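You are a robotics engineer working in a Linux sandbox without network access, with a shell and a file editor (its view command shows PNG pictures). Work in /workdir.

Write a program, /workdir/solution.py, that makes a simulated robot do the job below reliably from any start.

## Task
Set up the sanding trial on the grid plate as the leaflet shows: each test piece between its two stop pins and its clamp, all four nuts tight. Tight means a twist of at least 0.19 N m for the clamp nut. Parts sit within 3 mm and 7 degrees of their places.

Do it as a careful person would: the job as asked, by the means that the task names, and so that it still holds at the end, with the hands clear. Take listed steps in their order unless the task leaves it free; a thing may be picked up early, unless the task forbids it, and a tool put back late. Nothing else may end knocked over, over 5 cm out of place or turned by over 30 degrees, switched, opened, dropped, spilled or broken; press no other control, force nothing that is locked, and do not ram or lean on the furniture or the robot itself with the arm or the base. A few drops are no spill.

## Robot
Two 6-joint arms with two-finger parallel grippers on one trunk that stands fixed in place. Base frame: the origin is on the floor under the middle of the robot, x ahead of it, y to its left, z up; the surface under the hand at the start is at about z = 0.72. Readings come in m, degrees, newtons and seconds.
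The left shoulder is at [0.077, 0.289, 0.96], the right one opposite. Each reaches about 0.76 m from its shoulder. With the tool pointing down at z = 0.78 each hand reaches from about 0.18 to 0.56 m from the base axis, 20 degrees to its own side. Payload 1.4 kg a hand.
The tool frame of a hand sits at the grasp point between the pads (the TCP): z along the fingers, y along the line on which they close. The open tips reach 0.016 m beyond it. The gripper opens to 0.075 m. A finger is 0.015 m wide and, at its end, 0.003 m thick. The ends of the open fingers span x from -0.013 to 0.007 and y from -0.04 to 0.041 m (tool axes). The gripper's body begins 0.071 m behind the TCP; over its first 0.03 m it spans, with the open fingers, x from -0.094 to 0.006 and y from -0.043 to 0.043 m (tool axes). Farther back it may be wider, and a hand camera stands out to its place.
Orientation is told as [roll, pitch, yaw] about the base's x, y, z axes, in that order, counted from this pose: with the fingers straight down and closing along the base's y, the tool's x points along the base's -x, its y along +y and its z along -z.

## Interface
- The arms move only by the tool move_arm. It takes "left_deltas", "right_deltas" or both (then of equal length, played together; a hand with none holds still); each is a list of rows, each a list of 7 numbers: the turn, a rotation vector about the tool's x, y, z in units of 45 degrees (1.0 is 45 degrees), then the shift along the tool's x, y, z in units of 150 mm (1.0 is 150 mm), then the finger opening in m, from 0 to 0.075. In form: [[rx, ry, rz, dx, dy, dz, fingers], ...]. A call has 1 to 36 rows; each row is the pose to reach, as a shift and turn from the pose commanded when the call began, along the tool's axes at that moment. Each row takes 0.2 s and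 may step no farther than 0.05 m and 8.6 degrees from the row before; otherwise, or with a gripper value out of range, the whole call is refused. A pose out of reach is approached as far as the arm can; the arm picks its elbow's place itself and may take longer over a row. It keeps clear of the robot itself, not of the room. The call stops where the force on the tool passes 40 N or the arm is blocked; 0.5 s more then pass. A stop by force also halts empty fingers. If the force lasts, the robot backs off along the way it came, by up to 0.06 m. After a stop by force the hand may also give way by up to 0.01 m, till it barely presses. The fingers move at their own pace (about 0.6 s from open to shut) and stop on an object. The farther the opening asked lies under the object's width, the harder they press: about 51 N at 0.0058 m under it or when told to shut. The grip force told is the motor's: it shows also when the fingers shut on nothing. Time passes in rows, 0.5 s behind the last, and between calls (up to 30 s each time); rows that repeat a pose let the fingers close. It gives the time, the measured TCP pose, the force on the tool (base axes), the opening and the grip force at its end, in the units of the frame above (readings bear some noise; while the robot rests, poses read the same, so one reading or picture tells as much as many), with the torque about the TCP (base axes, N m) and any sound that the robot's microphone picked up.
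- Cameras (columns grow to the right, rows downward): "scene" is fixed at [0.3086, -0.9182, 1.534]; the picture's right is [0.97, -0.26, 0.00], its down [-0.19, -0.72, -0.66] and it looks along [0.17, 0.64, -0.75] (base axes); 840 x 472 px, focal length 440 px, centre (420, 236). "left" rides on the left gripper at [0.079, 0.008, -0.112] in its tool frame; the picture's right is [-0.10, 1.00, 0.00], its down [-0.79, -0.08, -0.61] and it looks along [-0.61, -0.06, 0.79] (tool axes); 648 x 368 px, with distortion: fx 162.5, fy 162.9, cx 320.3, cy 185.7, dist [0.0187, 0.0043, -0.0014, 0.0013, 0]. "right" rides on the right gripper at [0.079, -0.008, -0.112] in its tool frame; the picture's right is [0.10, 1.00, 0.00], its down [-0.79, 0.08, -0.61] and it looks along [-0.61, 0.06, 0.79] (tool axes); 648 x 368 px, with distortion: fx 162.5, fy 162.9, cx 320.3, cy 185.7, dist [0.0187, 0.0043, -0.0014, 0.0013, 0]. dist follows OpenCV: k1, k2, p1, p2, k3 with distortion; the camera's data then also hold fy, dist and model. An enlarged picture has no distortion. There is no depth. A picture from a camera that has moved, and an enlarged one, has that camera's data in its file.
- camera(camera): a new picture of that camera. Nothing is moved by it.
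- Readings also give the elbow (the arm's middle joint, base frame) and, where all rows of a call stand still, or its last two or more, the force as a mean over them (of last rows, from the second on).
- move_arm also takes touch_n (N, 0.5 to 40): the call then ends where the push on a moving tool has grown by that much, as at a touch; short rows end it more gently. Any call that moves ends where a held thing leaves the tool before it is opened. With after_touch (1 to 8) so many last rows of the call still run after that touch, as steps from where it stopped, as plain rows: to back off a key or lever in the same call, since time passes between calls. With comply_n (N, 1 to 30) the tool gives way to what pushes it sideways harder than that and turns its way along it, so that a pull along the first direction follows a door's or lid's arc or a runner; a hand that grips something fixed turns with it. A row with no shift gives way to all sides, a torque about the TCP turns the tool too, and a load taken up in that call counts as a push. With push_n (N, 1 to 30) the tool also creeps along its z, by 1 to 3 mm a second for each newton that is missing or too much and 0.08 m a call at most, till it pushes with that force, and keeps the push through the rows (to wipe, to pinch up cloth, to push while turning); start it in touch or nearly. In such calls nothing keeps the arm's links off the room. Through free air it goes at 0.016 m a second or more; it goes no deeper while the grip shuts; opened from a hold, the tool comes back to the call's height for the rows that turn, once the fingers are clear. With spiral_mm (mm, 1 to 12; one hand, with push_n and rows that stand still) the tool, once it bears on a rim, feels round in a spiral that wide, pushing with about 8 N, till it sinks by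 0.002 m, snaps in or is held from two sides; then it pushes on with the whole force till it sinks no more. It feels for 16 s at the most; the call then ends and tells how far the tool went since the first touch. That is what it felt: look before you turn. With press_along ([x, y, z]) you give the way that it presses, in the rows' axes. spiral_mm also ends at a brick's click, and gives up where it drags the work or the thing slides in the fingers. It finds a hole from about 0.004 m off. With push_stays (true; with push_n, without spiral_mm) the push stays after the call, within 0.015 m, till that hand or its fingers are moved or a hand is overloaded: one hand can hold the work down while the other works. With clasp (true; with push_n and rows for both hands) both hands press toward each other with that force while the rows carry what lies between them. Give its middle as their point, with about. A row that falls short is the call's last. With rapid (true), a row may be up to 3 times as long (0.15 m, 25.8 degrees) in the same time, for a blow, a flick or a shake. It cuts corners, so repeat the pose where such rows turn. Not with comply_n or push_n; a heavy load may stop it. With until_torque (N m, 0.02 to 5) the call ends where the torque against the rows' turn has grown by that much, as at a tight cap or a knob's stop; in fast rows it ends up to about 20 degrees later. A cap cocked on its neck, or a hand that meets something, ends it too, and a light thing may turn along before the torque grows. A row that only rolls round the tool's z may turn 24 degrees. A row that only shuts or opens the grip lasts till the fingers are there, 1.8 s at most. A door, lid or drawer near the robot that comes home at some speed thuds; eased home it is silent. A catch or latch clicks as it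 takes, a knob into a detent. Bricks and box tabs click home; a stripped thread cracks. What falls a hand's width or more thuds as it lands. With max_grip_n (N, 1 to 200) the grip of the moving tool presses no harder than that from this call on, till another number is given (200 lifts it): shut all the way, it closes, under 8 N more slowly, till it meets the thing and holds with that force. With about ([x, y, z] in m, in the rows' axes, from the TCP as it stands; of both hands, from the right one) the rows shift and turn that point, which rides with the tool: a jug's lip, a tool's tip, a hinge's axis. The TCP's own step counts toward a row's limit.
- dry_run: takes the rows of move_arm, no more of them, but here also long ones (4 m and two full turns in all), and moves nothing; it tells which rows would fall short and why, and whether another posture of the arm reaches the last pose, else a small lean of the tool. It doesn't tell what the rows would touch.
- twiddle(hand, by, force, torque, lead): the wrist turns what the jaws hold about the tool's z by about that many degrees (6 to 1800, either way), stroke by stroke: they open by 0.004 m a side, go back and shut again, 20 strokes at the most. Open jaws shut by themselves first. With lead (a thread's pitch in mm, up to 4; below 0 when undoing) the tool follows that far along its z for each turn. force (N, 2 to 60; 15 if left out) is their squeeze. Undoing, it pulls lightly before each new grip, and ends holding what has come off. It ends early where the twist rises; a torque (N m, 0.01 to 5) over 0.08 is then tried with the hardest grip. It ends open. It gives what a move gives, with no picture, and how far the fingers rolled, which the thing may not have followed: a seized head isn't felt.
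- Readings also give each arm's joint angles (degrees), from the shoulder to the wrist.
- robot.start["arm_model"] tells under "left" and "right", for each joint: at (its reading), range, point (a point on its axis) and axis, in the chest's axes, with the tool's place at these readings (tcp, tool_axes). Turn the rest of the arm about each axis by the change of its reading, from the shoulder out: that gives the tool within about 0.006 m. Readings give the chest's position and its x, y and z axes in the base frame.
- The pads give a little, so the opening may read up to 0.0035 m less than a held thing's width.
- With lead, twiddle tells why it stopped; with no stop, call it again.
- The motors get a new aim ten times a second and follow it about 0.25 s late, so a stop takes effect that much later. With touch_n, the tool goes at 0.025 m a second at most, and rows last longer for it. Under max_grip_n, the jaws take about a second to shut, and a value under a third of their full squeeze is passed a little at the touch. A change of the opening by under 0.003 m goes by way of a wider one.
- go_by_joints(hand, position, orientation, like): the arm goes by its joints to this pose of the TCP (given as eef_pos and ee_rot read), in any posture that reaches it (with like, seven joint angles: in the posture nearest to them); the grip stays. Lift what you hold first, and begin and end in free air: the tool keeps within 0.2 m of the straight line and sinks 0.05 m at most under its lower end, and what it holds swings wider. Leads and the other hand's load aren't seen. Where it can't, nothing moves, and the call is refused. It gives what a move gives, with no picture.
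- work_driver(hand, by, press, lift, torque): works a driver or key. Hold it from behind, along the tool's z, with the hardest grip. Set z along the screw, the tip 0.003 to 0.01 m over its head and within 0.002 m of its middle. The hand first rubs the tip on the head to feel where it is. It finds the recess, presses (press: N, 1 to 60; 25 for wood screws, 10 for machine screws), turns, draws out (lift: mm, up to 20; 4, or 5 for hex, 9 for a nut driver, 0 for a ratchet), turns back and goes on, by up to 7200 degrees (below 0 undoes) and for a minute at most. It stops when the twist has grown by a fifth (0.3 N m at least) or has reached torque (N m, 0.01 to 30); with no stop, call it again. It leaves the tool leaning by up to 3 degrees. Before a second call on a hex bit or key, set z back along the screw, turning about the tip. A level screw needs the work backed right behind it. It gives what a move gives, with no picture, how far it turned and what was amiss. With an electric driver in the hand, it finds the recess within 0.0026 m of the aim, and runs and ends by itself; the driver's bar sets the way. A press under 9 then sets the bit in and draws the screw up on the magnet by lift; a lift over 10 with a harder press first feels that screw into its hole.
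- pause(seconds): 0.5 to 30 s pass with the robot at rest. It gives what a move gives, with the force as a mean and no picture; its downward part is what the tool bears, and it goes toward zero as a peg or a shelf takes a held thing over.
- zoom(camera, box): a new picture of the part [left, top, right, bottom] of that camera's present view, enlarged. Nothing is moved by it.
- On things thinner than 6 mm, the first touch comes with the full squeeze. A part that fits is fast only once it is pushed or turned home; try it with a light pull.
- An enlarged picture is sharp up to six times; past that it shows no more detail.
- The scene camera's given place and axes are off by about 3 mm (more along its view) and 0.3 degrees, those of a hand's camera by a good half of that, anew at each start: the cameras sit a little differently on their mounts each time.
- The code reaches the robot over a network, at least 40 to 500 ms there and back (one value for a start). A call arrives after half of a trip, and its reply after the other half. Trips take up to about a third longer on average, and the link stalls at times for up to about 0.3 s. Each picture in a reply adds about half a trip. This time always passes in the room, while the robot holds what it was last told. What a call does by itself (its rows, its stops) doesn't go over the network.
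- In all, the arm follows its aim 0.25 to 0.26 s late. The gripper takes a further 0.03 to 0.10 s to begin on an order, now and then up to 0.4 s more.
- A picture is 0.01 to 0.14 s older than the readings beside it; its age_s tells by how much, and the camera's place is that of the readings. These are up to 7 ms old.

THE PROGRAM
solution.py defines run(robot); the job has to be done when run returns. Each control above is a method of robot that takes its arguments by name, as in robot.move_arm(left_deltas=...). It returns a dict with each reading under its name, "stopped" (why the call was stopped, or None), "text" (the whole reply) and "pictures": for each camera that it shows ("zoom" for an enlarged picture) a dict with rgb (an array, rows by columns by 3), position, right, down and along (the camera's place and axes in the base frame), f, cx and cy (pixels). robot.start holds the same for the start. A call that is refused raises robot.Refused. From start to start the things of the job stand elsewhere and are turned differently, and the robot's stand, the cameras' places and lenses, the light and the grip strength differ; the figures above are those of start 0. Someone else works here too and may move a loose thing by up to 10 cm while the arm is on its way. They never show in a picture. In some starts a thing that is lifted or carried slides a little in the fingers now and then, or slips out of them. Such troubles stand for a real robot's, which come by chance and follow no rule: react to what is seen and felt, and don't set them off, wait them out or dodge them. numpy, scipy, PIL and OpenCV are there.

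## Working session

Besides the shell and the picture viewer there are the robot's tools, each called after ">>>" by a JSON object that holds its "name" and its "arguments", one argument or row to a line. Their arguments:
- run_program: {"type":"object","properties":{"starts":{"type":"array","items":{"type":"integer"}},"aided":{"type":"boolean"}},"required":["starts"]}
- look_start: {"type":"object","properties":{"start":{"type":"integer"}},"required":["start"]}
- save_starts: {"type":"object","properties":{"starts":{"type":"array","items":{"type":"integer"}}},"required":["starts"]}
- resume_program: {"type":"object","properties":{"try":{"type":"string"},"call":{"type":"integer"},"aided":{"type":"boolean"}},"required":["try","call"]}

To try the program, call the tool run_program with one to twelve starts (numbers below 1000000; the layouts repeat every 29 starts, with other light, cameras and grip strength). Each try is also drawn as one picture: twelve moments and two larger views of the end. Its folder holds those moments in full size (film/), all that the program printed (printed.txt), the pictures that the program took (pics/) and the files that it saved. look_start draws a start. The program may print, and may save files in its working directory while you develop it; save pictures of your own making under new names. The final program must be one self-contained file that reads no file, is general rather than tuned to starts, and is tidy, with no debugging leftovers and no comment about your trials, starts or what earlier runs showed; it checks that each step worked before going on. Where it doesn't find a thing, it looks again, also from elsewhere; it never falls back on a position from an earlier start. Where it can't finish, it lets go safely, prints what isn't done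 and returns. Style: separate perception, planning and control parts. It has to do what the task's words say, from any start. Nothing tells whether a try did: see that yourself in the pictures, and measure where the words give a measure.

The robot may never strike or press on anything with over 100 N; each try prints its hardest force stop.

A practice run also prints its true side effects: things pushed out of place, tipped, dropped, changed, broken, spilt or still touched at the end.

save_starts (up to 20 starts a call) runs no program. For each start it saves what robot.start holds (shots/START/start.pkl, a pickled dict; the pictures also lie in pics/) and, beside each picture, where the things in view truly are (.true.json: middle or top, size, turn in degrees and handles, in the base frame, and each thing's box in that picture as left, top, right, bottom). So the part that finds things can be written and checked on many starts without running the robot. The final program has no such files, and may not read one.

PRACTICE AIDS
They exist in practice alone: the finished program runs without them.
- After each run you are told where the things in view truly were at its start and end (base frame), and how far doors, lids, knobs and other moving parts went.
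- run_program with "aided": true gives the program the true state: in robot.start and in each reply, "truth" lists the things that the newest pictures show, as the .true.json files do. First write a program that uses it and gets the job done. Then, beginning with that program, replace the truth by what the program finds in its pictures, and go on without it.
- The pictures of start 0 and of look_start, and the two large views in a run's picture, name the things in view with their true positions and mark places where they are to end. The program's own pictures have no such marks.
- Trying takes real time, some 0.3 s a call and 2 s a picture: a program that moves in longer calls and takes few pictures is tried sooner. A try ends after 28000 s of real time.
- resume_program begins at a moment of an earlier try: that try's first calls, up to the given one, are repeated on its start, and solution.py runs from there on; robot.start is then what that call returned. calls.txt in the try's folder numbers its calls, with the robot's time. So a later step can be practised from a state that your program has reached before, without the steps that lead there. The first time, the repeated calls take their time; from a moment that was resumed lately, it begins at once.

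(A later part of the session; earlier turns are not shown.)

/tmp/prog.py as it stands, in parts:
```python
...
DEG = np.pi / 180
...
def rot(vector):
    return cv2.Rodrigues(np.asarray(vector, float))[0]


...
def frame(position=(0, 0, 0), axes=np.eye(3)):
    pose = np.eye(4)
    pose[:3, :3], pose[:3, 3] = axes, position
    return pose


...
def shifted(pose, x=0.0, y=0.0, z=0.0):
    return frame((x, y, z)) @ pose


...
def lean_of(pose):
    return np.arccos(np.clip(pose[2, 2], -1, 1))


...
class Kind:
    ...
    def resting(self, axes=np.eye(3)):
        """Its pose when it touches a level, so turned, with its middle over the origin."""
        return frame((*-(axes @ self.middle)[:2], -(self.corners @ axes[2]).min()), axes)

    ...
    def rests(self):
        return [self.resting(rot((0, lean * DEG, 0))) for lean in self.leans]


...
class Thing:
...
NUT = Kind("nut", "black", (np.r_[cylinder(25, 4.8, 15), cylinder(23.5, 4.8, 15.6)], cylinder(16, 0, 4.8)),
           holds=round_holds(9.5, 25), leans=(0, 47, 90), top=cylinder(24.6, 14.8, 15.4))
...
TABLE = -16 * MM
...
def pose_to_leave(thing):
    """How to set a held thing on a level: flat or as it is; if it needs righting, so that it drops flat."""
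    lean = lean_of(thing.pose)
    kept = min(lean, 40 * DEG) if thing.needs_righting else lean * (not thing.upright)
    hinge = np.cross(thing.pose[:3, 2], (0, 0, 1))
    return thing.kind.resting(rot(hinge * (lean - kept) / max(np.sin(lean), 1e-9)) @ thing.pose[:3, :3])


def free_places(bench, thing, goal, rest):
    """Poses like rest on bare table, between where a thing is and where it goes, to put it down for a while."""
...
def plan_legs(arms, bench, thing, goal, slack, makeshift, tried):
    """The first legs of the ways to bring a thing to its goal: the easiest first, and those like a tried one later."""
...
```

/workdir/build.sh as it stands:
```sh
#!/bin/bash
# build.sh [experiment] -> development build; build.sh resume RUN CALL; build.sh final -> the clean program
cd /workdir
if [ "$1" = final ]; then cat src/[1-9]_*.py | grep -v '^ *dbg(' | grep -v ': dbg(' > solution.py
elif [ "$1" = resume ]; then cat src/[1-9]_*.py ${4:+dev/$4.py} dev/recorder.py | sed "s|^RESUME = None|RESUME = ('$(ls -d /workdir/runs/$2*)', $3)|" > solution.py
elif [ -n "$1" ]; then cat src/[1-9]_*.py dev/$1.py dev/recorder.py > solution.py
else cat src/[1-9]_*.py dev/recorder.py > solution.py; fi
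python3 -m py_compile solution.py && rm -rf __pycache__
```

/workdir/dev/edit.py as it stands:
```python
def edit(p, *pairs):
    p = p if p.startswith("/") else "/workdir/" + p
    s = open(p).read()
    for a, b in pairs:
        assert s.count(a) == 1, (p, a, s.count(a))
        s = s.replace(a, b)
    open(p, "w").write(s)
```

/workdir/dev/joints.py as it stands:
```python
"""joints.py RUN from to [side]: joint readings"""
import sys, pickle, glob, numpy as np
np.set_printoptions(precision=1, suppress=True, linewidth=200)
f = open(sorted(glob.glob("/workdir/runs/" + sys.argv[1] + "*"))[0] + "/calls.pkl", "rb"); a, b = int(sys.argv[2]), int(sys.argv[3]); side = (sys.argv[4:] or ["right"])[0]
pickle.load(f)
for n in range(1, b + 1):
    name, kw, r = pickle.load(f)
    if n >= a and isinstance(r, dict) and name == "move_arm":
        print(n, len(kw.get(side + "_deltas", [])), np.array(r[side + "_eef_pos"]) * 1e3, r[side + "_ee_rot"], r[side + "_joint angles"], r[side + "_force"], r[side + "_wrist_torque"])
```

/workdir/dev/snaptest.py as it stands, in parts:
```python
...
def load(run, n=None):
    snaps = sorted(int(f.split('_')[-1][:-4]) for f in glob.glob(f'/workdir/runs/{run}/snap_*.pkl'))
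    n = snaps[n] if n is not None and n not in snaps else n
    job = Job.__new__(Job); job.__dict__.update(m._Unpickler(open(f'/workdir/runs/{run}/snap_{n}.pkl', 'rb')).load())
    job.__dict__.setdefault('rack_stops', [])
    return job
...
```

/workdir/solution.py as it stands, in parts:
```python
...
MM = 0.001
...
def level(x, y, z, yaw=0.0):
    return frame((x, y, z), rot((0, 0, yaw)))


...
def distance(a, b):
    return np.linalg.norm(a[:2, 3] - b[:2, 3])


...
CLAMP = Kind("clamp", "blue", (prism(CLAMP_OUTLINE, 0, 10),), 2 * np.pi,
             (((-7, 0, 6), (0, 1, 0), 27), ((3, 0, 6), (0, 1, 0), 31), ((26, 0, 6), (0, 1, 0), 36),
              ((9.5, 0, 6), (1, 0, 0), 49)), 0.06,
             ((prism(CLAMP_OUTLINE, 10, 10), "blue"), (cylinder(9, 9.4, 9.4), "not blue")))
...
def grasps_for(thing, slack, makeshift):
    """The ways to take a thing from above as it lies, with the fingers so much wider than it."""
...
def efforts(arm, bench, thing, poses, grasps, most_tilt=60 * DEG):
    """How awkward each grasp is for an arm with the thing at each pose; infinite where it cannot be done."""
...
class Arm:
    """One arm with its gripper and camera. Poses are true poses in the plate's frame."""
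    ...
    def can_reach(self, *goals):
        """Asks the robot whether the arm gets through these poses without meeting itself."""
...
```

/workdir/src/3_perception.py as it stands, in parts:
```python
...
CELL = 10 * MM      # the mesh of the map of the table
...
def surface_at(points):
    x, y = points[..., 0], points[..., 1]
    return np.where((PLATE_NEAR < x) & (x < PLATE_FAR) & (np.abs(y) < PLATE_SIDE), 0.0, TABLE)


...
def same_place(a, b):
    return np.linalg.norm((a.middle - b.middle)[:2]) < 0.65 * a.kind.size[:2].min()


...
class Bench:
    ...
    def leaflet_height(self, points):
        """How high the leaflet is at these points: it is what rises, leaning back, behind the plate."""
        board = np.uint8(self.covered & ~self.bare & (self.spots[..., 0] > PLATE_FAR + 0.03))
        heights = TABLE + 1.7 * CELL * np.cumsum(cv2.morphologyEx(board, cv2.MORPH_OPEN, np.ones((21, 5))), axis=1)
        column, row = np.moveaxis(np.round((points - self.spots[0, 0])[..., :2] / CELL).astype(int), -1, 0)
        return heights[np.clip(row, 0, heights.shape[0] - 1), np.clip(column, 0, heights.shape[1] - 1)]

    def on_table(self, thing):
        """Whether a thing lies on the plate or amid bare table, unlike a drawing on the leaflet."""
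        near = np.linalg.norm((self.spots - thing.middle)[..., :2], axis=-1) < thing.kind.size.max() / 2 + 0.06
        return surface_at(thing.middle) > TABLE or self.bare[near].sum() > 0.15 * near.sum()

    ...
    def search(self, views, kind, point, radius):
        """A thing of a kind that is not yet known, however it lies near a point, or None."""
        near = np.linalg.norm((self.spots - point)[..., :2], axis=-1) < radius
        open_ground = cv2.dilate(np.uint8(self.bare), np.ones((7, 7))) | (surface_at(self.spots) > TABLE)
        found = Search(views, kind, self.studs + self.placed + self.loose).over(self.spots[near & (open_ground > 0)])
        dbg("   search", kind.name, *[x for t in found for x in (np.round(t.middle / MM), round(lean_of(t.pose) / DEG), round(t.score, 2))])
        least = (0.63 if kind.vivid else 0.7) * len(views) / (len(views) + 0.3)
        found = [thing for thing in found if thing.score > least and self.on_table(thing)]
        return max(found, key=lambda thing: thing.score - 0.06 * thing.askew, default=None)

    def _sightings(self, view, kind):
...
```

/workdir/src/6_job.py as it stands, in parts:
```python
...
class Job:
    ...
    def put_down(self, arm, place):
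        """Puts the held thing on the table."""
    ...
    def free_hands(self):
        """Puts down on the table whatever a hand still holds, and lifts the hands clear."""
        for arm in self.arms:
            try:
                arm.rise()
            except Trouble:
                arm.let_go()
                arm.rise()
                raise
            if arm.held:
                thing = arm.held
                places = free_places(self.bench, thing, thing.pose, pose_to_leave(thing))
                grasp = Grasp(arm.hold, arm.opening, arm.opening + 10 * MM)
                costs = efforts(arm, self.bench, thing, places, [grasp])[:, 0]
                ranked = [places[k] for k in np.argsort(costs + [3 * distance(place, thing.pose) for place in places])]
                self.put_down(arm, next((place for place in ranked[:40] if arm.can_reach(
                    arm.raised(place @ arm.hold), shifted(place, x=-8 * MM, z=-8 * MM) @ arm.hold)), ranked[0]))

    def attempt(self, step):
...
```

```bash
cd /workdir; python3 - <<'EOF'
import sys; sys.path.insert(0,'dev')
from edit import edit
edit('src/3_perception.py', ("""        found = [thing for thing in found if thing.score > least and self.on_table(thing)]
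""", """        found = [thing for thing in found if thing.score > least and self.on_table(thing)
                 and self.leaflet_height(thing.middle) < TABLE + 2 * CELL]
"""))
EOF
cat > dev/fuzz.py <<'EOF'
import sys, time, traceback; sys.path.insert(0,'/workdir/dev')
from snaptest import *
rng = np.random.default_rng(int(sys.argv[1])); t0 = time.time(); n = 0
runs = sorted(os.path.basename(f) for f in glob.glob('/workdir/runs/04[67]_start*') if not f.endswith('85'))
while time.time() - t0 < float(sys.argv[2]):
    run = rng.choice(runs); k = int(rng.integers(0, 20)); job = load(run, k); step = job.steps[k]
    if step.kind is not NUT and rng.random() < 0.15: step = job.steps[20]
    kind = step.kind
    mode = rng.choice(['rest', 'askew', 'askew-small'])
    yaw = rot((0, 0, rng.uniform(0, 6.28)))
    if mode == 'rest': pose = frame(axes=yaw) @ kind.rests[rng.integers(len(kind.rests))]
    else: pose = kind.resting(yaw @ rot((0, 0, rng.uniform(0, 6.28))) @ rot(np.array([np.cos(a := rng.uniform(0, 6.28)), np.sin(a), 0]) * rng.uniform(*((25, 90) if mode == 'askew' else (3, 19))) * DEG))
    xy = np.array([rng.uniform(-0.1, 0.15), rng.uniform(-0.3, 0.3), 0]); xy[2] = surface_at(xy)
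    thing = Thing(kind, shifted(pose, *xy), askew=mode != 'rest')
    if any(same_place(o, thing) or same_place(thing, o) for o in job.bench.placed + job.bench.loose): continue
    job.bench.loose.append(thing); t = time.time(); n += 1
    try:
        res = []
        for makeshift in (False, True):
            leg = next(plan_legs(job.arms, job.bench, thing, step.place, 0.014, makeshift, []), None)
            res.append(None if leg is None else ('final' if leg.final else 'relay'))
        arm = job.arms[0]
        places = free_places(job.bench, thing, thing.pose, pose_to_leave(thing))
        print(run, kind.name, mode, round(lean_of(thing.pose) / DEG), res, len(places), round(time.time() - t, 1), flush=True)
    except Exception: print(run, kind.name, mode, 'ERROR', traceback.format_exc()[-600:], flush=True)
EOF
(python3 dev/fuzz.py 1 100 > /tmp/f1.txt 2>&1 &) ; python3 dev/fuzz.py 2 100 > /tmp/f2.txt 2>&1; sleep 8; cat /tmp/f1.txt /tmp/f2.txt | wc -l; grep -c ERROR /tmp/f1.txt /tmp/f2.txt; grep -A12 ERROR /tmp/f1.txt /tmp/f2.txt | head -40; grep "None, None" /tmp/f1.txt /tmp/f2.txt | cut -d: -f2 | head -40
```

```text
16
/tmp/f1.txt:0
/tmp/f2.txt:0
```

```bash
cd /workdir; cat /tmp/f1.txt /tmp/f2.txt; sleep 20; echo; cat /tmp/f1.txt | tail -2
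```

```text
046_start54 brass test piece rest 0 ['final', 'relay'] 408 4.3
046_start52 stop pin askew-small 12 ['final', 'relay'] 408 16.7
046_start51 stop pin askew-small 15 ['final', 'relay'] 408 12.5
046_start52 stop pin askew-small 6 ['final', 'relay'] 408 9.9
046_start53 stop pin askew 59 ['final', 'relay'] 408 3.3
047_start50 stop pin askew 37 ['final', 'relay'] 408 5.4
047_start50 stop pin askew 52 [None, 'relay'] 408 14.8
047_start50 clamp rest 0 ['relay', 'relay'] 408 7.1
046_start52 nut askew-small 14 ['final', 'relay'] 408 12.2
047_start60 stop pin askew 59 ['final', 'relay'] 408 4.1
047_start48 stop pin askew 70 ['final', 'relay'] 408 7.8
Traceback (most recent call last):
  File "/workdir/dev/fuzz.py", line 7, in <module>
    if step.kind is not NUT and rng.random() < 0.15: step = job.steps[20]
                                                            ~~~~~~~~~^^^^
IndexError: list index out of range

                                                            ~~~~~~~~~^^^^
IndexError: list index out of range
```

```bash
cd /workdir; sed -i 's/k = int(rng.integers(0, 20)); job/k = int(rng.integers(7, 20)); job/; /job.steps\[20\]/d' dev/fuzz.py; ./build.sh; (OMP_NUM_THREADS=1 nohup python3 dev/fuzz.py 3 600 > /tmp/f3.txt 2>&1 &)
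```

```text
(no output)
```

>>> {"name": "run_program", "arguments": {
  "starts": [114]
}}

```text
start 114: the program ran to its end; ended at 1729 s after 1216 calls; force stops 2, the hardest at 40 N; side effects: none; picture: runs/048_start114/film.png
truly, at the start (base frame, m): beech test piece middle [0.385, 0.006, 0.734], turned 77.0 degrees; stop pin middle [0.678, -0.5, 0.743], turned -93.0 degrees; stop pin middle [0.676, -0.54, 0.743], turned -93.0 degrees; side clamp middle [0.304, -0.47, 0.725], turned -88.0 degrees; primed test piece middle [0.332, 0.117, 0.734], turned -71.0 degrees; stop pin middle [0.674, -0.579, 0.743], turned -93.0 degrees; stop pin middle [0.672, -0.619, 0.743], turned -93.0 degrees; side clamp middle [0.333, -0.582, 0.725], turned -107.0 degrees; brass test piece middle [0.69, 0.003, 0.734], turned 106.0 degrees; stop pin middle [0.718, -0.502, 0.743], turned -93.0 degrees; stop pin middle [0.716, -0.542, 0.743], turned -93.0 degrees; side clamp middle [0.455, -0.52, 0.725], turned -94.0 degrees; lacquered test piece middle [0.442, 0.141, 0.734], turned -99.0 degrees; stop pin middle [0.714, -0.582, 0.743], turned -93.0 degrees; stop pin middle [0.712, -0.622, 0.743], turned -93.0 degrees; side clamp middle [0.424, -0.585, 0.725], turned -90.0 degrees
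truly, at the end (base frame, m): beech test piece middle [0.49, -0.105, 0.75], turned 90.0 degrees; stop pin middle [0.562, -0.09, 0.738], turned -77.0 degrees; stop pin middle [0.562, -0.122, 0.738], turned -59.0 degrees; side clamp middle [0.397, -0.106, 0.741], turned -92.0 degrees; primed test piece middle [0.474, -0.201, 0.75], turned -90.0 degrees; stop pin middle [0.498, -0.411, 0.738], turned -71.0 degrees; stop pin middle [0.53, -0.218, 0.738], turned -59.0 degrees; side clamp middle [0.398, -0.202, 0.741], turned -92.0 degrees; brass test piece middle [0.441, -0.298, 0.75], turned 90.0 degrees; stop pin middle [0.53, -0.186, 0.738], turned -77.0 degrees; stop pin middle [0.466, -0.282, 0.738], turned -91.0 degrees; side clamp middle [0.397, -0.299, 0.741], turned -91.0 degrees; lacquered test piece middle [0.458, -0.394, 0.75], turned -90.0 degrees; stop pin middle [0.466, -0.314, 0.738], turned -86.0 degrees; stop pin middle [0.498, -0.378, 0.738], turned -86.0 degrees; side clamp middle [0.397, -0.394, 0.741], turned -92.0 degrees
The nut at A is tightened to 0.39 N m
The nut at B is tightened to 0.45 N m
The nut at C is tightened to 0.40 N m
The nut at D is tightened to 0.51 N m
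```

```bash
cd /workdir; grep -n "!!\|>>\|drawn\|knows pin rack" runs/048_start114/dbg.txt | grep -v "torque grew" | cut -c1-190 | head -40; echo; wc -l /tmp/f3.txt; grep -A12 ERROR /tmp/f3.txt | head -30; grep "None, None" /tmp/f3.txt; grep -c "clamp askew" /tmp/f3.txt
```

```text
55:#39 67s    knows pin rack [ 674.77 -565.19  718.77    0.      1.     -3.7 ] 0.94
71:#42 72s    knows pin rack [ 675.75 -567.96  718.93   -0.      1.1    -3.5 ] 0.89
90:#42 72s    knows pin rack [ 710.91 -569.    722.59   -0.3     1.     -3.4 ] 0.89
117:#59 90s       drawn [ 172.47 -311.8    34.18   36.8   122.7   -17.6 ] [ 4.3 -1.6 -0.8]
131:#64 95s    knows pin rack [ 659.18 -560.61  719.22   -0.      1.    -10.8 ] 0.9
150:#64 95s    knows pin rack [ 694.32 -561.69  722.82   -0.3     0.9   -10.7 ] 0.9
175:#82 113s       drawn [ 210.25 -322.57   30.27   28.6   125.    -13.9 ] [-7.8  4.4  2.4]
179:#88 121s         >> move_arm ['stopped in row 6 (right hand): the force on the tool passed its limit at 40 N (the readings are from after the stop); the commanded pose is now the measure
180:#88 121s !! the right arm was stopped in row 6 (right hand): the force on the tool passed its limit at 40 N (the readings are from after the stop); the commanded pose is now the measured
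210:#108 155s    knows pin rack [ 649.87 -557.11  718.11   -0.1     1.2   -14.1 ] 0.88
225:#110 159s    knows pin rack [ 683.31 -558.31  722.91   -0.3     0.9   -13.9 ] 0.92
246:#110 159s    knows pin rack [ 648.29 -557.11  718.22   -0.      1.1   -14.1 ] 0.92
267:#110 159s    knows pin rack [ 683.31 -558.31  722.91   -0.3     0.9   -13.9 ] 0.92
321:#139 188s    knows pin rack [ 650.64 -557.76  718.67   -0.      1.1   -14.3 ] 0.92
341:#139 188s    knows pin rack [ 685.87 -558.14  722.99   -0.3     0.9   -14.1 ] 0.92
361:#139 188s    knows pin rack [ 650.64 -557.76  718.67   -0.      1.1   -14.3 ] 0.92
381:#139 188s    knows pin rack [ 685.87 -558.14  722.99   -0.3     0.9   -14.1 ] 0.92
446:#175 224s    knows pin rack [ 649.77 -557.95  718.52   -0.      1.1   -14.2 ] 0.92
465:#175 224s    knows pin rack [ 684.98 -558.39  722.93   -0.3     0.9   -13.9 ] 0.92
484:#175 224s    knows pin rack [ 649.77 -557.95  718.52   -0.      1.1   -14.2 ] 0.92
503:#175 224s    knows pin rack [ 684.98 -558.39  722.93   -0.3     0.9   -13.9 ] 0.92
516:#180 228s !! the stop pin does not lie as it seemed to
528:#180 228s    knows pin rack [ 649.11 -558.46  718.39   -0.      1.1   -14.1 ] 0.89
546:#180 228s    knows pin rack [ 684.33 -558.91  722.81   -0.4     0.9   -13.9 ] 0.89
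564:#180 228s    knows pin rack [ 649.11 -558.46  718.39   -0.      1.1   -14.1 ] 0.89
582:#180 228s    knows pin rack [ 684.33 -558.91  722.81   -0.4     0.9   -13.9 ] 0.89
630:#207 257s    knows pin rack [ 649.27 -558.31  718.79   -0.1     1.1   -14.1 ] 0.89
647:#207 257s    knows pin rack [ 684.33 -558.91  722.81   -0.4     0.9   -13.9 ] 0.89
664:#207 257s    knows pin rack [ 649.27 -558.31  718.79   -0.1     1.1   -14.1 ] 0.89
681:#207 257s    knows pin rack [ 684.33 -558.91  722.81   -0.4     0.9   -13.9 ] 0.89
734:#240 292s    knows pin rack [ 650.41 -559.46  718.99   -0.1     1.1   -14.3 ] 0.96
750:#240 292s    knows pin rack [ 685.45 -560.11  722.99   -0.4     0.9   -14.1 ] 0.96
766:#240 292s    knows pin rack [ 650.41 -559.46  718.99   -0.1     1.1   -14.3 ] 0.96
782:#240 292s    knows pin rack [ 685.45 -560.11  722.99   -0.4     0.9   -14.1 ] 0.96
834:#270 325s    knows pin rack [ 650.34 -559.4   719.     -0.1     1.1   -14.3 ] 0.96
850:#270 325s    knows pin rack [ 685.45 -560.11  722.99   -0.4     0.9   -14.1 ] 0.96
866:#270 325s    knows pin rack [ 650.34 -559.4   719.     -0.1     1.1   -14.3 ] 0.96
882:#270 325s    knows pin rack [ 685.45 -560.11  722.99   -0.4     0.9   -14.1 ] 0.96
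892:#276 331s !! the stop pin does not lie as it seemed to
904:#276 331s    knows pin rack [ 650.26 -559.28  719.05   -0.      1.1   -14.3 ] 0.95

103 /tmp/f3.txt
046_start54 beech test piece askew 70 [None, None] 408 0.0
046_start53 clamp rest 0 [None, None] 408 0.1
047_start48 nut askew 83 [None, None] 408 0.1
047_start42 nut askew 60 [None, None] 408 0.1
046_start52 nut askew 73 [None, None] 408 0.1
046_start53 stop pin rest 90 [None, None] 408 0.1
047_start48 nut askew 59 [None, None] 408 0.1
047_start60 clamp rest 0 [None, None] 408 0.1
046_start52 nut rest 47 [None, None] 408 0.1
047_start50 nut askew 82 [None, None] 408 0.2
047_start50 nut rest 0 [None, None] 408 0.2
21
```

```bash
cd /workdir; sed -n 100,120p runs/048_start114/dbg.txt | grep -v knows | cut -c1-170; sed -n 160,200p runs/048_start114/dbg.txt | grep -v knows | cut -c1-170; grep -n "!!\|>>" runs/048_start114/dbg.txt | grep -v "torque grew" | cut -c1-130; python3 dev/joints.py 048_start114 83 89
```

```text
#45 75s       plate [0. 0. 0. 0. 0. 0.] sd [0.82 0.9  1.23] 0.0 0
#45 75s       leg right final cost 2.8 tilts [50, 50] yaws -33 30 width 13 27
#48 78s          move miss [-1.78  1.64 -0.91  0.28  0.07  0.26] way 48 [-4.1  2.7  0.3]
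#49 78s       plate [0. 0. 0. 0. 0. 0.] sd [0.91 0.97 1.41] 0.0 0
#50 78s       spot [-1.15  0.06 -0.25 -0.01 -0.    0.  ] 0.94 z 5.0
#51 80s          move miss [-1.31 -0.52 -0.24 -0.01  0.14 -0.05] way 65 [-2.5  2.   0.3]
#52 80s       spot [ 0.62  0.17 -0.43 -0.01  0.    0.  ] 0.96 z 4.5
#53 82s          move miss [ 1.17 -0.57  1.14 -0.15  0.12 -0.18] way 20 [-1.4 -0.3  0.7]
#53 82s       settle [-0.86  1.29 -1.23  0.17 -0.13  0.23] [-1.4 -0.3  0.7]
#54 83s          move miss [ 1.3   0.07  0.75 -0.03 -0.33 -0.05] way 2 [ 4.4 -2.4 -1.4]
#54 83s       settle [-1.3   0.11 -0.76  0.04  0.32  0.06] [ 4.4 -2.4 -1.4]
#55 84s          move miss [-0.53 -0.17  0.86  0.04 -0.14 -0.11] way 2 [ 3.8 -1.5 -0.7]
#55 84s       settle [ 0.28 -0.31 -0.91 -0.03  0.13  0.05] [ 3.8 -1.5 -0.7]
#56 84s       spot [ 0.76 -0.22  1.19  0.   -0.   -0.  ] 0.78 z 5.7
#57 86s       closed 0.0114 [ 1.4 -0.4  0.7]
#58 86s       hold [ 2.37 -0.06  0.95 -0.01 -0.44  0.16] 0.76
#59 90s          move miss [ 8.86 -3.32 15.1  -1.12 -2.54  0.16] way 43 [ 4.3 -1.6 -0.8]
#59 90s       drawn [ 172.47 -311.8    34.18   36.8   122.7   -17.6 ] [ 4.3 -1.6 -0.8]
#62 94s          move miss [ 0.54 -0.26  2.26 -0.07 -0.19 -0.02] way 20 [ 4.4 -2.4 -3.1]
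#63 95s          move miss [-0.21  0.15  0.58 -0.04 -0.29  0.12] way 75 [-1.7  0.4 -1.3]
#64 95s       plate [0. 0. 0. 0. 0. 0.] sd [0.79 0.85 1.05] 0.0 0
#66 97s       plate [0. 0. 0. 0. 0. 0.] sd [0.8  0.88 1.13] 0.0 0
#66 97s       leg right final cost 3.2 tilts [50, 50] yaws -26 30 width 13 27
#70 100s          move miss [-2.38  1.4  -9.5   0.36  0.97  0.03] way 74 [-9.1  4.9 -0.3]
#71 100s       plate [0. 0. 0. 0. 0. 0.] sd [0.92 0.99 1.52] 0.0 0
#72 100s       spot [-0.93  0.3   0.36 -0.04  0.01 -0.  ] 0.91 z 5.5
#73 103s          move miss [ 2.28 -0.25  7.01 -0.19 -0.43  0.01] way 56 [-4.6  1.8  0.6]
#74 103s       spot [ 0.6  -0.27 -0.7  -0.04  0.02 -0.  ] 0.71 z 4.8
#76 106s          move miss [ 0.24  0.58 -1.75 -0.02 -0.18  0.01] way 27 [-4.4  2.6  0. ]
#76 106s       settle [-0.16 -0.33  1.69  0.03  0.18  0.01] [-4.4  2.6  0. ]
#78 108s          move miss [ 0.44 -1.02  0.05 -0.06 -0.27 -0.09] way 2 [-3.1  1.6  0.9]
#78 108s       settle [-0.52  1.03 -0.07  0.07  0.27  0.09] [-3.1  1.6  0.9]
#79 108s       spot [ 0.13  0.21  0.11  0.    0.   -0.  ] 0.93 z 4.9
#80 110s       closed 0.0114 [-5.1  2.5  0.6]
#81 110s       hold [ 0.97 -0.18  0.25 -0.05 -0.23  0.06] 1.0
#82 113s          move miss [ 7.42 -3.96 12.8  -0.91 -2.13 -0.04] way 25 [-7.8  4.4  2.4]
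#82 113s       drawn [ 210.25 -322.57   30.27   28.6   125.    -13.9 ] [-7.8  4.4  2.4]
#85 116s          move miss [ 2.23 -0.81  4.28 -0.08 -0.29  0.08] way 21 [ 1.5 -1.  -0.4]
#86 118s          move miss [ 2.98 -3.18  8.   -0.88 -1.34 -0.27] way 66 [ 6.6 -2.2 -0.1]
#87 118s       plate [0. 0. 0. 0. 0. 0.] sd [0.89 0.94 1.37] 0.0 0
#88 121s         >> move_arm ['stopped in row 6 (right hand): the force on the tool passed its limit at 40 N (the readings are from after the stop); the commanded pose is
#88 121s !! the right arm was stopped in row 6 (right hand): the force on the tool passed its limit at 40 N (the readings are from after the stop); the commanded pose is 
#88 121s STEP stop pin A
#89 122s          move miss [ 4.04 -1.21  7.27 -0.94 -1.2   0.21] way 71 [0.6 0.  0.9]
#90 122s       plate [0. 0. 0. 0. 0. 0.] sd [0.89 0.94 1.37] 0.0 0
#92 127s          move miss [-3.14  0.86  2.16  0.35  0.39 -0.03] way 123 [10.1 -5.1  2. ]
#93 127s       plate [ 2.09 -0.6   1.41  0.17 -0.43  0.03] sd [0.25 0.26 0.38] 0.7 44
#95 134s          move miss [ 4.15 -0.88 -4.97 -0.24 -0.49 -0.04] way 5 [ 3.2 -1.5  0.1]
#96 134s       plate [ 0.   -1.42  0.51 -0.16 -0.09 -0.09] sd [0.69 0.51 0.64] 0.89 0
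#97 138s          move miss [-0.53 -1.06  2.23 -0.15 -0.41 -0.06] way 394 [0.5 0.3 0.3]
#98 138s       plate [-0.48  0.49  0.07  0.1   0.1   0.02] sd [0.35 0.31 0.33] 0.9 35
#99 142s          move miss [ 0.51  0.38 -0.17 -0.12  0.01 -0.03] way 294 [ 1.3 -0.8  1.7]
#100 142s       plate [ 0.11  0.32  0.03  0.03 -0.04  0.06] sd [0.39 0.3  0.44] 0.67 33
#101 144s          move miss [-0.71 -0.82  0.33  0.09  0.   -0.12] way 161 [ 2.7 -0.8  2.2]
#102 144s       plate [-0.44 -0.7  -0.32 -0.05  0.07 -0.09] sd [0.28 0.19 0.33] 0.58 43
#103 147s          move miss [ 2.11  1.53 -3.72  0.42  0.01  0.32] way 237 [ 1.1 -0.2  0.2]
#104 147s       plate [ 0.3   0.19 -0.16  0.03 -0.03  0.12] sd [0.52 0.25 0.57] 0.77 21
#105 152s          move miss [ 0.32 -0.3   0.18 -0.46 -0.17 -0.11] way 475 [ 2.4 -0.9  1.7]
#106 152s       plate [-0.13 -0.3  -0.13  0.04  0.08 -0.13] sd [0.23 0.23 0.19] 0.94 44
#107 155s          move miss [ 0.61 -1.23  0.8  -0.15 -0.18  0.09] way 252 [1.1 0.5 0.5]
#108 155s       plate [-0.54  0.05  0.01  0.02  0.14 -0.  ] sd [0.49 0.39 0.5 ] 0.74 0
179:#88 121s         >> move_arm ['stopped in row 6 (right hand): the force on the tool passed its limit at 40 N (the readings are
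180:#88 121s !! the right arm was stopped in row 6 (right hand): the force on the tool passed its limit at 40 N (the readings are 
516:#180 228s !! the stop pin does not lie as it seemed to
892:#276 331s !! the stop pin does not lie as it seemed to
1383:#431 488s !! the brass test piece lies where no hand can take it
1440:#445 512s         >> move_arm ['stopped in row 4 (right hand): the force on the tool passed its limit at 40 N (the readings a
1441:#445 512s !! the right arm was stopped in row 4 (right hand): the force on the tool passed its limit at 40 N (the readings ar
83 2 [ 673.1 -582.6  787. ] [1.0, -55.8, -26.2] [-24.7, 69.5, 0.0, 56.2, -1.5, 90.2, 0.8] [7.8, -3.7, -2.2] [0.02, 0.02, -0.03]
84 2 [ 673.4 -582.3  786.1] [1.0, -55.7, -26.2] [-24.7, 69.5, 0.0, 56.2, -1.5, 90.2, 0.8] [-0.5, 0.2, 0.0] [-0.03, 0.01, -0.04]
85 5 [ 675.6 -582.9  811.2] [1.1, -56.0, -26.2] [-24.7, 67.3, 0.0, 54.9, 1.8, 90.2, 0.9] [1.5, -1.0, -0.4] [-0.04, -0.02, 0.02]
86 6 [ 663.6 -558.6  877.4] [0.2, -44.5, -23.2] [-23.2, 71.0, 0.0, 25.1, 39.3, 89.8, 0.0] [6.6, -2.2, -0.1] [0.0, 0.01, -0.1]
88 12 [ 596.9 -532.1  848.5] [-3.7, -25.8, 0.4] [-23.7, 71.3, 0.0, 23.4, 60.1, 83.2, -21.7] [8.1, -3.9, -0.1] [0.02, 0.17, -0.1]
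89 6 [ 664.7 -556.6  876.7] [0.1, -44.4, -22.7] [-23.1, 71.7, 0.0, 23.9, 40.0, 89.6, -0.3] [0.6, 0.0, 0.9] [0.06, 0.04, 0.04]
```

```bash
cd /workdir; pgrep -fa fuzz; cp -r src src_bak_048; ./build.sh expdrop
```

```text
(no output)
```

>>> {"name": "run_program", "arguments": {
  "starts": [7],
  "aided": true
}}

```text
start 7: the program ran to its end; ended at 2666 s after 2238 calls; force stops 3, the hardest at 41 N; side effects: none; picture: runs/049_start7/film.png
truly, at the start (base frame, m): beech test piece middle [0.27, 0.135, 0.734], turned -95.0 degrees; stop pin middle [0.509, -0.352, 0.743], turned -78.0 degrees; stop pin middle [0.518, -0.391, 0.743], turned -78.0 degrees; side clamp middle [0.212, -0.371, 0.725], turned -113.0 degrees; primed test piece middle [0.327, 0.277, 0.734], turned -77.0 degrees; stop pin middle [0.526, -0.43, 0.743], turned -78.0 degrees; stop pin middle [0.534, -0.469, 0.743], turned -78.0 degrees; side clamp middle [0.213, -0.475, 0.725], turned -74.0 degrees; brass test piece middle [0.428, 0.157, 0.734], turned -105.0 degrees; stop pin middle [0.549, -0.344, 0.743], turned -78.0 degrees; stop pin middle [0.557, -0.383, 0.743], turned -78.0 degrees; side clamp middle [0.414, -0.33, 0.725], turned -69.0 degrees; lacquered test piece middle [0.584, 0.241, 0.734], turned -164.0 degrees; stop pin middle [0.565, -0.422, 0.743], turned -78.0 degrees; stop pin middle [0.573, -0.461, 0.743], turned -78.0 degrees; side clamp middle [0.312, -0.475, 0.725], turned -9.0 degrees
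truly, at the end (base frame, m): beech test piece middle [0.39, 0.045, 0.75], turned -90.0 degrees; stop pin middle [0.462, 0.06, 0.738], turned -30.0 degrees; stop pin middle [0.462, 0.028, 0.738], turned -41.0 degrees; side clamp middle [0.298, 0.044, 0.741], turned -91.0 degrees; primed test piece middle [0.374, -0.051, 0.75], turned 90.0 degrees; stop pin middle [0.43, -0.068, 0.738], turned -45.0 degrees; stop pin middle [0.366, -0.164, 0.738], turned -60.0 degrees; side clamp middle [0.298, -0.052, 0.741], turned -91.0 degrees; brass test piece middle [0.34, -0.148, 0.75], turned 90.0 degrees; stop pin middle [0.43, -0.036, 0.738], turned -45.0 degrees; stop pin middle [0.366, -0.132, 0.738], turned -45.0 degrees; side clamp middle [0.297, -0.148, 0.741], turned -90.0 degrees; lacquered test piece middle [0.358, -0.244, 0.75], turned 90.0 degrees; stop pin middle [0.398, -0.228, 0.738], turned -60.0 degrees; stop pin middle [0.398, -0.26, 0.738], turned 105.0 degrees; side clamp middle [0.298, -0.244, 0.741], turned -91.0 degrees
The nut at A is tightened to 0.00 N m
The nut at B is tightened to 0.00 N m
The nut at C is tightened to 0.00 N m
The nut at D is tightened to 0.00 N m
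```

```bash
cd /workdir; grep -n "!!\|Traceback" runs/049_start7/dbg.txt | cut -c1-130; ./build.sh final; awk 'length>120 {print FILENAME": "FNR": "length}' solution.py; grep -n "dbg\|DEBUG\|_tb\|pp(\|tw(\|open(" solution.py; cp solution.py dev/solution_050.py
```

```text
280:#87 124s !! DROP stop pin 0.42 [ 136.16 -111.78   53.12   -0.      0.1    31.6 ]
289:#87 124s !! the stop pin was dropped
1008:#298 358s !! DROP stop pin 0.73 [  80.54 -220.01   53.1     0.1    -0.4    25.  ]
1017:#298 358s !! the stop pin was dropped
1267:#378 490s !! DROP beech test piece 0.41 [-63.33 185.29  39.26  -0.2   -0.3  176.8 ]
1269:#378 490s !! the beech test piece was dropped
1504:#459 598s !! DROP primed test piece 0.64 [ -0.78 172.61  39.29  -0.3    0.2    5.1 ]
1506:#459 598s !! the primed test piece was dropped
1584:#484 659s !! the primed test piece does not lie as it seemed to
1823:#566 777s !! DROP brass test piece 0.94 [ -9.72 -20.31  39.85   0.    -0.3  178.9 ]
1825:#566 777s !! the brass test piece was dropped
2052:#647 897s !! DROP lacquered test piece 0.6 [92.76 54.06 43.99 -0.7  -0.1  42.3 ]
2054:#647 897s !! the lacquered test piece was dropped
2284:#745 1021s !! DROP clamp 0.85 [-109.74 -263.18   42.7     0.3     0.5   -54.2 ]
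2289:#745 1021s !! the clamp was dropped
2445:#811 1097s !! DROP clamp 0.74 [-102.61  -56.57   40.21    0.8     0.5     4.8 ]
2450:#811 1097s !! the clamp was dropped
2653:#901 1227s !! the right arm fell short
2824:#1033 1348s !! the right arm fell short
2861:#1068 1359s !! the right arm fell short
2899:#1103 1368s !! the right arm fell short
2935:#1136 1374s !! the right arm fell short
2971:#1169 1382s !! the right arm fell short
3008:#1203 1391s !! the right arm fell short
3045:#1237 1400s !! the right arm fell short
3082:#1271 1408s !! the right arm fell short
3083:#1271 1408s !! GAVE UP the right arm fell short
3115:#1304 1417s !! DROP clamp 0.7 [-188.59   38.99   41.23    0.2     0.      0.1 ]
3120:#1304 1417s !! the clamp was dropped
3170:#1321 1451s !! the right arm was stopped in row 3 (right hand): the force on the tool passed its limit at 41 N (the readings 
3290:#1368 1501s !! the right arm was stopped in row 7 (right hand): the force on the tool passed its limit at 41 N (the readings 
3343:#1388 1525s !! the right arm fell short
3374:#1389 1527s !! the clamp lies where no hand can take it
3415:#1400 1555s !! the clamp is not where it was seen
3477:#1434 1606s !! DROP clamp 0.57 [ -85.3  -100.36   38.3     0.9     0.6   -10.7 ]
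3482:#1434 1606s !! the clamp was dropped
3542:#1465 1661s !! the clamp was missed by the fingers
3590:#1484 1696s !! the right arm was stopped in row 7 (right hand): the force on the tool passed its limit at 40 N (the readings 
3692:#1542 1752s !! inspection primed test piece B
3705:#1553 1773s !! inspection clamp B
3719:#1565 1788s !! inspection brass test piece C
3769:#1578 1798s !! the primed test piece does not lie as it seemed to
3844:#1620 1880s !! DROP primed test piece 0.72 [ 19.79  54.2   42.61  -0.5   -0.1  178.8 ]
3846:#1620 1880s !! the primed test piece was dropped
3971:#1677 1975s !! something holds the left hand back
4032:#1707 2007s !! something holds the left hand back
4093:#1736 2039s !! something holds the left hand back
4154:#1766 2072s !! something holds the left hand back
4215:#1795 2104s !! something holds the left hand back
4282:#1829 2142s !! something holds the left hand back
4345:#1860 2176s !! something holds the left hand back
4408:#1889 2209s !! something holds the left hand back
4409:#1889 2209s !! GAVE UP something holds the left hand back
4413:#1895 2216s !! DROP primed test piece 0.48 [ 14.04 145.14  30.9    0.4    0.9  -14.4 ]
4415:#1895 2216s !! the primed test piece was dropped
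4544:#1960 2311s !! DROP clamp 0.85 [-102.99 -227.42   38.13    0.      0.7   -20.7 ]
4549:#1960 2311s !! the clamp was dropped
4641:#2016 2378s !! inspection primed test piece B
4696:#2047 2420s !! DROP primed test piece 0.54 [ 14.7  211.76  42.28   0.9    0.   -13.7 ]
4698:#2047 2420s !! the primed test piece was dropped
```

```bash
cd /workdir; sed -n 2470,2660p runs/049_start7/dbg.txt | grep -v "knows\|move miss\|plate \[" | cut -c1-200 | tail -22; echo ...; sed -n 2820,2900p runs/049_start7/dbg.txt | grep -v "knows\|plate \[" | cut -c1-220 | awk '!/dry_run/ || c++<2' | head -24; echo ....; sed -n 3945,3972p runs/049_start7/dbg.txt | grep -v "knows\|plate \[" | cut -c1-160 | tail -14; sed -n 4015,4032p runs/049_start7/dbg.txt | grep -v "knows\|plate \[" | cut -c1-160 | tail -10
```

```text
#862 1172s       settle [ 1.09 -0.22 -5.89 -0.41 -0.66 -0.18] [-1.6 -3.5 11.8]
#864 1174s       settle [ 0.89 -0.31 -5.59 -0.41 -0.66 -0.18] [-0.8 -3.8 14.4]
#865 1174s       spot [ 1.3   0.48 -1.14  0.52 -1.    0.19] 0.87 z -12.6
#866 1175s       closed 0.035 [-0.9 -1.8 13.6]
#867 1175s       hold [ 0.34 -1.15  2.45  0.84  5.91 -4.19] 0.82
#868 1179s       lifted 0.035 [ 0.6 -0.6 -2.5]
#872 1182s       hold [-0.87  0.01  1.32  0.14  0.81  0.29] 0.84
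#874 1187s       sink -4 [ 0.59  0.3  -2.61 -0.36  0.02  0.06] [ 0.  -1.1  2.5]
#880 1196s         >> move_arm ["right hand out of reach, approached as far as the arm can: row 10 (row 10: the arm would meet the robot's body; short by 0.004 m and 1.0 degrees)"]
#883 1201s    search clamp [-160.  -18.  -11.] 0 0.75 [-160.  -19.  -10.] 6 0.74
#883 1201s       leg right [ -87.66 -235.57  -16.      0.      0.    -30.  ] cost 8.0 tilts [-20, -20] yaws 30 -30 width 31 45
#888 1212s       spot [ 0.7   0.08 -0.86 -0.03  0.11 -0.31] 0.8 z -16.8
#890 1214s       spot [ 0.59  0.05  0.14 -0.08  0.12  0.02] 0.85 z -16.7
#892 1217s       settle [  1.34   1.97 -11.45   0.79  -0.7    0.16] [-2.8 -2.9  8.3]
#894 1219s       settle [ 1.03  0.8  -9.67  0.97 -0.07  0.27] [-3.  -2.4 14.4]
#896 1221s       settle [ 0.47  0.87 -9.47  1.13  0.01  0.43] [-4.6 -3.4 20.4]
#898 1224s       settle [ 0.47  0.78 -9.16  1.18 -0.08  0.43] [-7.1 -2.7 26.6]
#899 1224s       spot [ 0.37  1.33 -1.13  0.    0.15  0.02] 0.87 z -17.8
#900 1225s       closed 0.0 [-4.1 -3.3 26.8]
#901 1227s         >> move_arm ["right hand out of reach, approached as far as the arm can: row 1 (row 1: the arm can't take that pose from this posture; short by 0.0 m and 3.0 degrees)"]
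#901 1227s !! the right arm fell short
#901 1227s STEP clamp B
...
#1031 1347s          move miss [ 2.13  2.07  4.33  0.54 -0.53 -0.09] way 6 [-1.6 -1.7 23.4]
#1032 1347s       line up 0 [-2.65 -2.53 -4.68 -0.61  0.58  0.11] [-1.6 -1.7 23.4]
#1033 1348s         >> move_arm ["right hand out of reach, approached as far as the arm can: row 2 (row 2: the arm would meet the robot's body; short by 0.004 m and 0.0 degrees)"]
#1033 1348s !! the right arm fell short
#1033 1348s STEP clamp B
#1035 1350s          move miss [ -1.15  -0.5  -12.35  -0.24   0.35  -0.08] way 13 [-0.4 -0.8 13.9]
#1036 1350s         >> dry_run ["right hand would fall short: row 5 (row 5: the arm would meet the robot's body; short by 0.048 m and 0.0 degrees; no clear posture reaches the last pose from here)"]
#1037 1350s         >> dry_run ["right hand would fall short: row 6, 7 (row 6: the arm would meet the robot's body; short by 0.009 m and 2.0 degrees; no clear posture reaches the last pose from here)"]
#1064 1356s          move miss [ -4.18  -3.9  -11.62  -0.98   0.95   0.03] way 12 [-1.3 -0.3  5.9]
#1065 1357s          move miss [-16.01 -18.23 -10.99  -4.22   3.47   0.18] way 89 [ 1.8  2.  -1.1]
#1067 1357s       hold [-0.  0.  0. -0. -0.  0.] 0.0
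#1067 1357s       hold2 [-0.  0.  0. -0. -0.  0.] 0.0
#1068 1359s         >> move_arm ["right hand out of reach, approached as far as the arm can: row 3 (row 3: the arm would meet the robot's body; short by 0.007 m and 1.0 degrees)"]
#1068 1359s !! the right arm fell short
#1068 1359s STEP clamp B
#1069 1361s          move miss [ 0.67  0.73  1.3   0.07  0.01 -0.03] way 37 [-0.4 -0.1 -1. ]
#1100 1366s          move miss [-1.97  0.72  1.6  -0.12  0.06  0.16] way 15 [ 1.1  1.6 -0.5]
#1102 1366s       hold [-0.  0.  0. -0. -0.  0.] 0.0
#1102 1366s       hold2 [-0.  0.  0. -0. -0.  0.] 0.0
#1103 1368s         >> move_arm ["right hand out of reach, approached as far as the arm can: row 1 (row 1: the arm would meet the robot's body; short by 0.011 m and 1.0 degrees)"]
#1103 1368s !! the right arm fell short
#1103 1368s STEP clamp B
....
#1666 1962s       settle [ 0.45 -0.02 -2.    0.07 -0.24  0.  ] [-0.4 -1.1  1.7]
#1667 1963s          move miss [-0.53  0.59  0.77 -0.09  0.37  0.16] way 2 [-5.3  1.3  2.7]
#1667 1963s       settle [ 0.73 -0.13 -0.68  0.09 -0.37 -0.06] [-5.3  1.3  2.7]
#1668 1963s       spot [-0.1   0.15 -0.42  0.01 -0.02  0.06] 0.92 z -16.8
#1669 1965s       closed 0.0495 [0.1 0.5 1.2]
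#1670 1965s       hold [ 0.14 -0.2  -0.22  0.06  0.27  0.04] 0.84
#1671 1968s          move miss [ 0.79 -0.34  0.34  0.1  -0.2   0.03] way 57 [ 0.9 -0.6 -2.3]
#1671 1968s       lifted 0.0495 [ 0.9 -0.6 -2.3]
#1672 1970s          move miss [-0.15 -1.29 -0.54  0.06 -0.23 -0.27] way 209 [-2.1  2.8 -1. ]
#1674 1970s       hold [ 0.16  0.08 -0.27  0.12  0.11 -0.17] 0.86
#1675 1972s          move miss [ 0.8  -1.    3.46 -0.32  0.01 -0.11] way 18 [ 1.1 -0.9  1.4]
#1677 1975s          move miss [-0.34 -1.38 16.59 -0.32 -0.09 -0.13] way 18 [ 1.  -1.7  7.3]
#1677 1975s !! something holds the left hand back
#1677 1975s STEP primed test piece B
#1697 1994s       spot [-0.34  0.11 -0.27  0.    0.02 -0.08] 0.95 z -16.3
#1698 1996s       closed 0.0495 [-1.5  0.7  0.8]
#1699 1996s       hold [-0.5  -0.   -0.22 -0.12 -0.16 -0.18] 0.98
#1701 2000s          move miss [ 1.49 -0.35  0.4  -0.05 -0.09  0.01] way 57 [ 0.  -1.2 -2. ]
#1701 2000s       lifted 0.0495 [ 0.  -1.2 -2. ]
#1702 2003s          move miss [-2.15  0.17  0.58  0.07 -0.04 -0.23] way 211 [-3.7  3.3 -1.7]
#1704 2003s       hold [ 0.03 -0.    0.01  0.12  0.17 -0.02] 0.86
#1705 2005s          move miss [ 1.89 -0.11  3.9  -0.13  0.12  0.29] way 18 [ 4.3 -3.9 -1.3]
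#1707 2007s          move miss [ 0.62 -0.19 16.59 -0.33  0.12  0.12] way 18 [ 4.2 -2.6  6.3]
#1707 2007s !! something holds the left hand back
```

```bash
cd /workdir; python3 dev/joints.py 049_start7 1020 1105 | cut -c1-130 | tail -16; sed -n 2660,2822p runs/049_start7/dbg.txt | grep "leg \|closed\|hold \|line up\|STEP" | cut -c1-170 | tail -14
```

```text
1020 9 [287.2 -52.6 777.8] [1.0, -3.7, -1.0] [43.1, 32.1, 0.0, 112.1, 32.5, 91.9, 44.1] [-1.7, -1.9, 31.2] [-0.38, -0.34, -0.04]
1021 3 [290.6 -50.2 782.8] [1.6, -4.4, -1.1] [43.1, 31.3, 0.0, 111.8, 32.6, 91.9, 44.0] [2.4, 1.8, 18.9] [-0.22, -0.12, 0.01]
1024 3 [289.2 -50.1 782.7] [3.3, -6.5, -1.7] [43.3, 29.2, 0.0, 115.2, 28.7, 92.2, 44.7] [3.6, 0.0, 17.3] [-0.16, -0.05, 0.04]
1027 2 [288.8 -50.3 782.2] [2.9, -6.2, -1.7] [43.4, 29.5, 0.0, 114.8, 29.2, 92.3, 44.8] [0.5, -0.6, 20.7] [-0.27, -0.18, 0.05]
1030 2 [290.3 -51.6 781.9] [3.0, -5.7, -1.9] [42.9, 29.8, 0.0, 114.5, 29.6, 91.9, 44.5] [-2.1, -1.3, 24.7] [-0.26, -0.49, -0.09]
1033 3 [290.1 -51.5 781.8] [3.0, -5.7, -1.9] [42.9, 29.8, 0.0, 114.5, 29.5, 91.9, 44.6] [-1.8, -1.9, 25.0] [-0.29, -0.39, -0.06]
1034 4 [289.9 -51.7 782.6] [2.9, -5.5, -2.0] [42.9, 29.8, 0.0, 114.3, 29.9, 91.8, 44.6] [-0.1, -0.9, 13.8] [-0.06, -0.32, 0.05]
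1064 4 [286.4 -55.3 783.3] [2.0, -4.7, -1.9] [42.8, 29.8, 0.0, 114.2, 31.3, 91.9, 44.6] [-1.3, -0.3, 5.9] [0.16, -0.21, 0.08]
1065 5 [183.8 -58.8 784.9] [-1.5, -2.3, -1.4] [56.6, 21.2, 0.0, 127.9, 30.9, 92.7, 58.0] [1.8, 2.0, -1.1] [0.05, 0.0, 0.04]
1068 5 [190.7 -53.1 760.9] [0.2, -3.5, -2.1] [56.1, 25.3, 0.0, 129.1, 23.6, 92.9, 58.2] [0.5, 3.0, -0.4] [-0.06, 0.09, -0.05]
1069 7 [192.  -52.7 799.3] [0.3, -3.5, -2.1] [56.0, 18.8, 0.0, 126.7, 32.4, 92.9, 58.0] [-0.4, -0.1, -1.0] [0.05, -0.02, 0.01]
1100 2 [178.1 -60.  797.3] [2.7, -5.6, -2.0] [57.8, 14.3, 0.0, 133.5, 27.0, 93.5, 59.6] [1.1, 1.6, -0.5] [-0.02, 0.05, 0.02]
1103 5 [177.7 -60.2 795.8] [2.9, -5.7, -2.0] [57.9, 14.3, 0.0, 133.9, 26.4, 93.5, 59.7] [1.6, 0.6, 1.3] [-0.11, 0.09, 0.13]
#991 1310s       line up 7 [-0.47 -2.88 -5.12 -0.78  0.5   0.08] [ 1.5  1.3 20.4]
#994 1313s       line up 3 [-0.51 -2.98 -4.78 -0.4   0.74  0.03] [-0.7 -1.1 23.9]
#997 1315s       line up 0 [-0.85 -2.7  -4.77 -0.56  0.45 -0.03] [-4.1 -1.4 25. ]
#1001 1320s       hold [-0.18 -0.07 -0.41  1.38  1.29 -0.64] 0.76
#1004 1323s       line up 7 [-0.41 -0.86 -5.12 -0.28  0.82 -0.14] [ 1.6 -0.3 17.6]
#1007 1325s       line up 3 [-0.17 -1.04 -4.88 -0.37  0.96  0.02] [ 1.5 -0.3 22.5]
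#1010 1327s       line up 0 [-0.7  -0.81 -4.61 -0.05  0.47  0.07] [-2.9 -1.8 24. ]
#1013 1330s       line up -0.7 [-0.84 -0.85 -4.36  0.04  0.16  0.02] [-3.3 -2.3 26.1]
#1016 1332s       line up 7 [-0.4  -1.15 -4.72 -0.14  0.3   0.09] [ 1.4  1.4 21.1]
#1019 1334s       line up 3 [ 0.51 -0.29 -4.1  -0.01  0.26  0.09] [ 2.6  1.4 23.1]
#1023 1340s       hold [-0.25 -0.05 -0.15  0.97  1.23 -0.5 ] 0.8
#1026 1342s       line up 7 [-2.39 -2.57 -5.12 -0.79  1.32  0.04] [ 1.4 -0.5 17.1]
#1029 1344s       line up 3 [-2.14 -2.67 -4.83 -0.45  1.05  0.08] [ 1.4 -0.2 20.4]
#1032 1347s       line up 0 [-2.65 -2.53 -4.68 -0.61  0.58  0.11] [-1.6 -1.7 23.4]
```

```bash
cd /workdir; python3 - <<'EOF'
import sys; sys.path.insert(0,'dev')
from edit import edit
edit('src/6_job.py', ("""                costs = efforts(arm, self.bench, thing, places, [grasp])[:, 0]
                ranked = [places[k] for k in np.argsort(costs + [3 * distance(place, thing.pose) for place in places])]
                self.put_down(arm, next((place for place in ranked[:40] if arm.can_reach(
""", """                costs = efforts(arm, self.bench, thing, places, [grasp])[:, 0]
                costs += [3 * distance(place, thing.pose) for place in places]
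                ranked = [places[k] for k in np.argsort(costs)[:max(40, np.isfinite(costs).sum())]]
                self.put_down(arm, next((place for place in ranked[:16] + ranked[16::4] if arm.can_reach(
"""))
EOF
cat > /tmp/t.py <<'EOF'
import sys; sys.path.insert(0,'/workdir/dev')
from snaptest import *
job = load('049_start7', 13); arm = job.right
thing = Thing(CLAMP, level(-0.08, 0.048, 0.04)); arm.held = thing; arm.hold = grasps_for(thing, 0.014, False)[4].tool; arm.opening = 0.027
asked = []
Arm.rise = lambda s: None
Arm.can_reach = lambda s, *g: asked.append(np.round(g[0][:2, 3] / MM)) or False
Job.put_down = lambda s, arm, place: print('put', place[:3, 3] / MM)
job.free_hands(); print(len(asked), len({tuple(np.round(a / 30)) for a in asked}), np.ptp(asked, axis=0))
EOF
python3 /tmp/t.py; ./build.sh final; awk 'length>120 {print FILENAME": "FNR": "length}' solution.py; grep -n "dbg\|DEBUG\|_tb\|pp(\|tw(\|open(" solution.py; cp solution.py dev/solution_050.py; cp -r src src_bak_050
```

```text
put [-52.3 235.6 -16. ]
39 19 [364. 384.]
```

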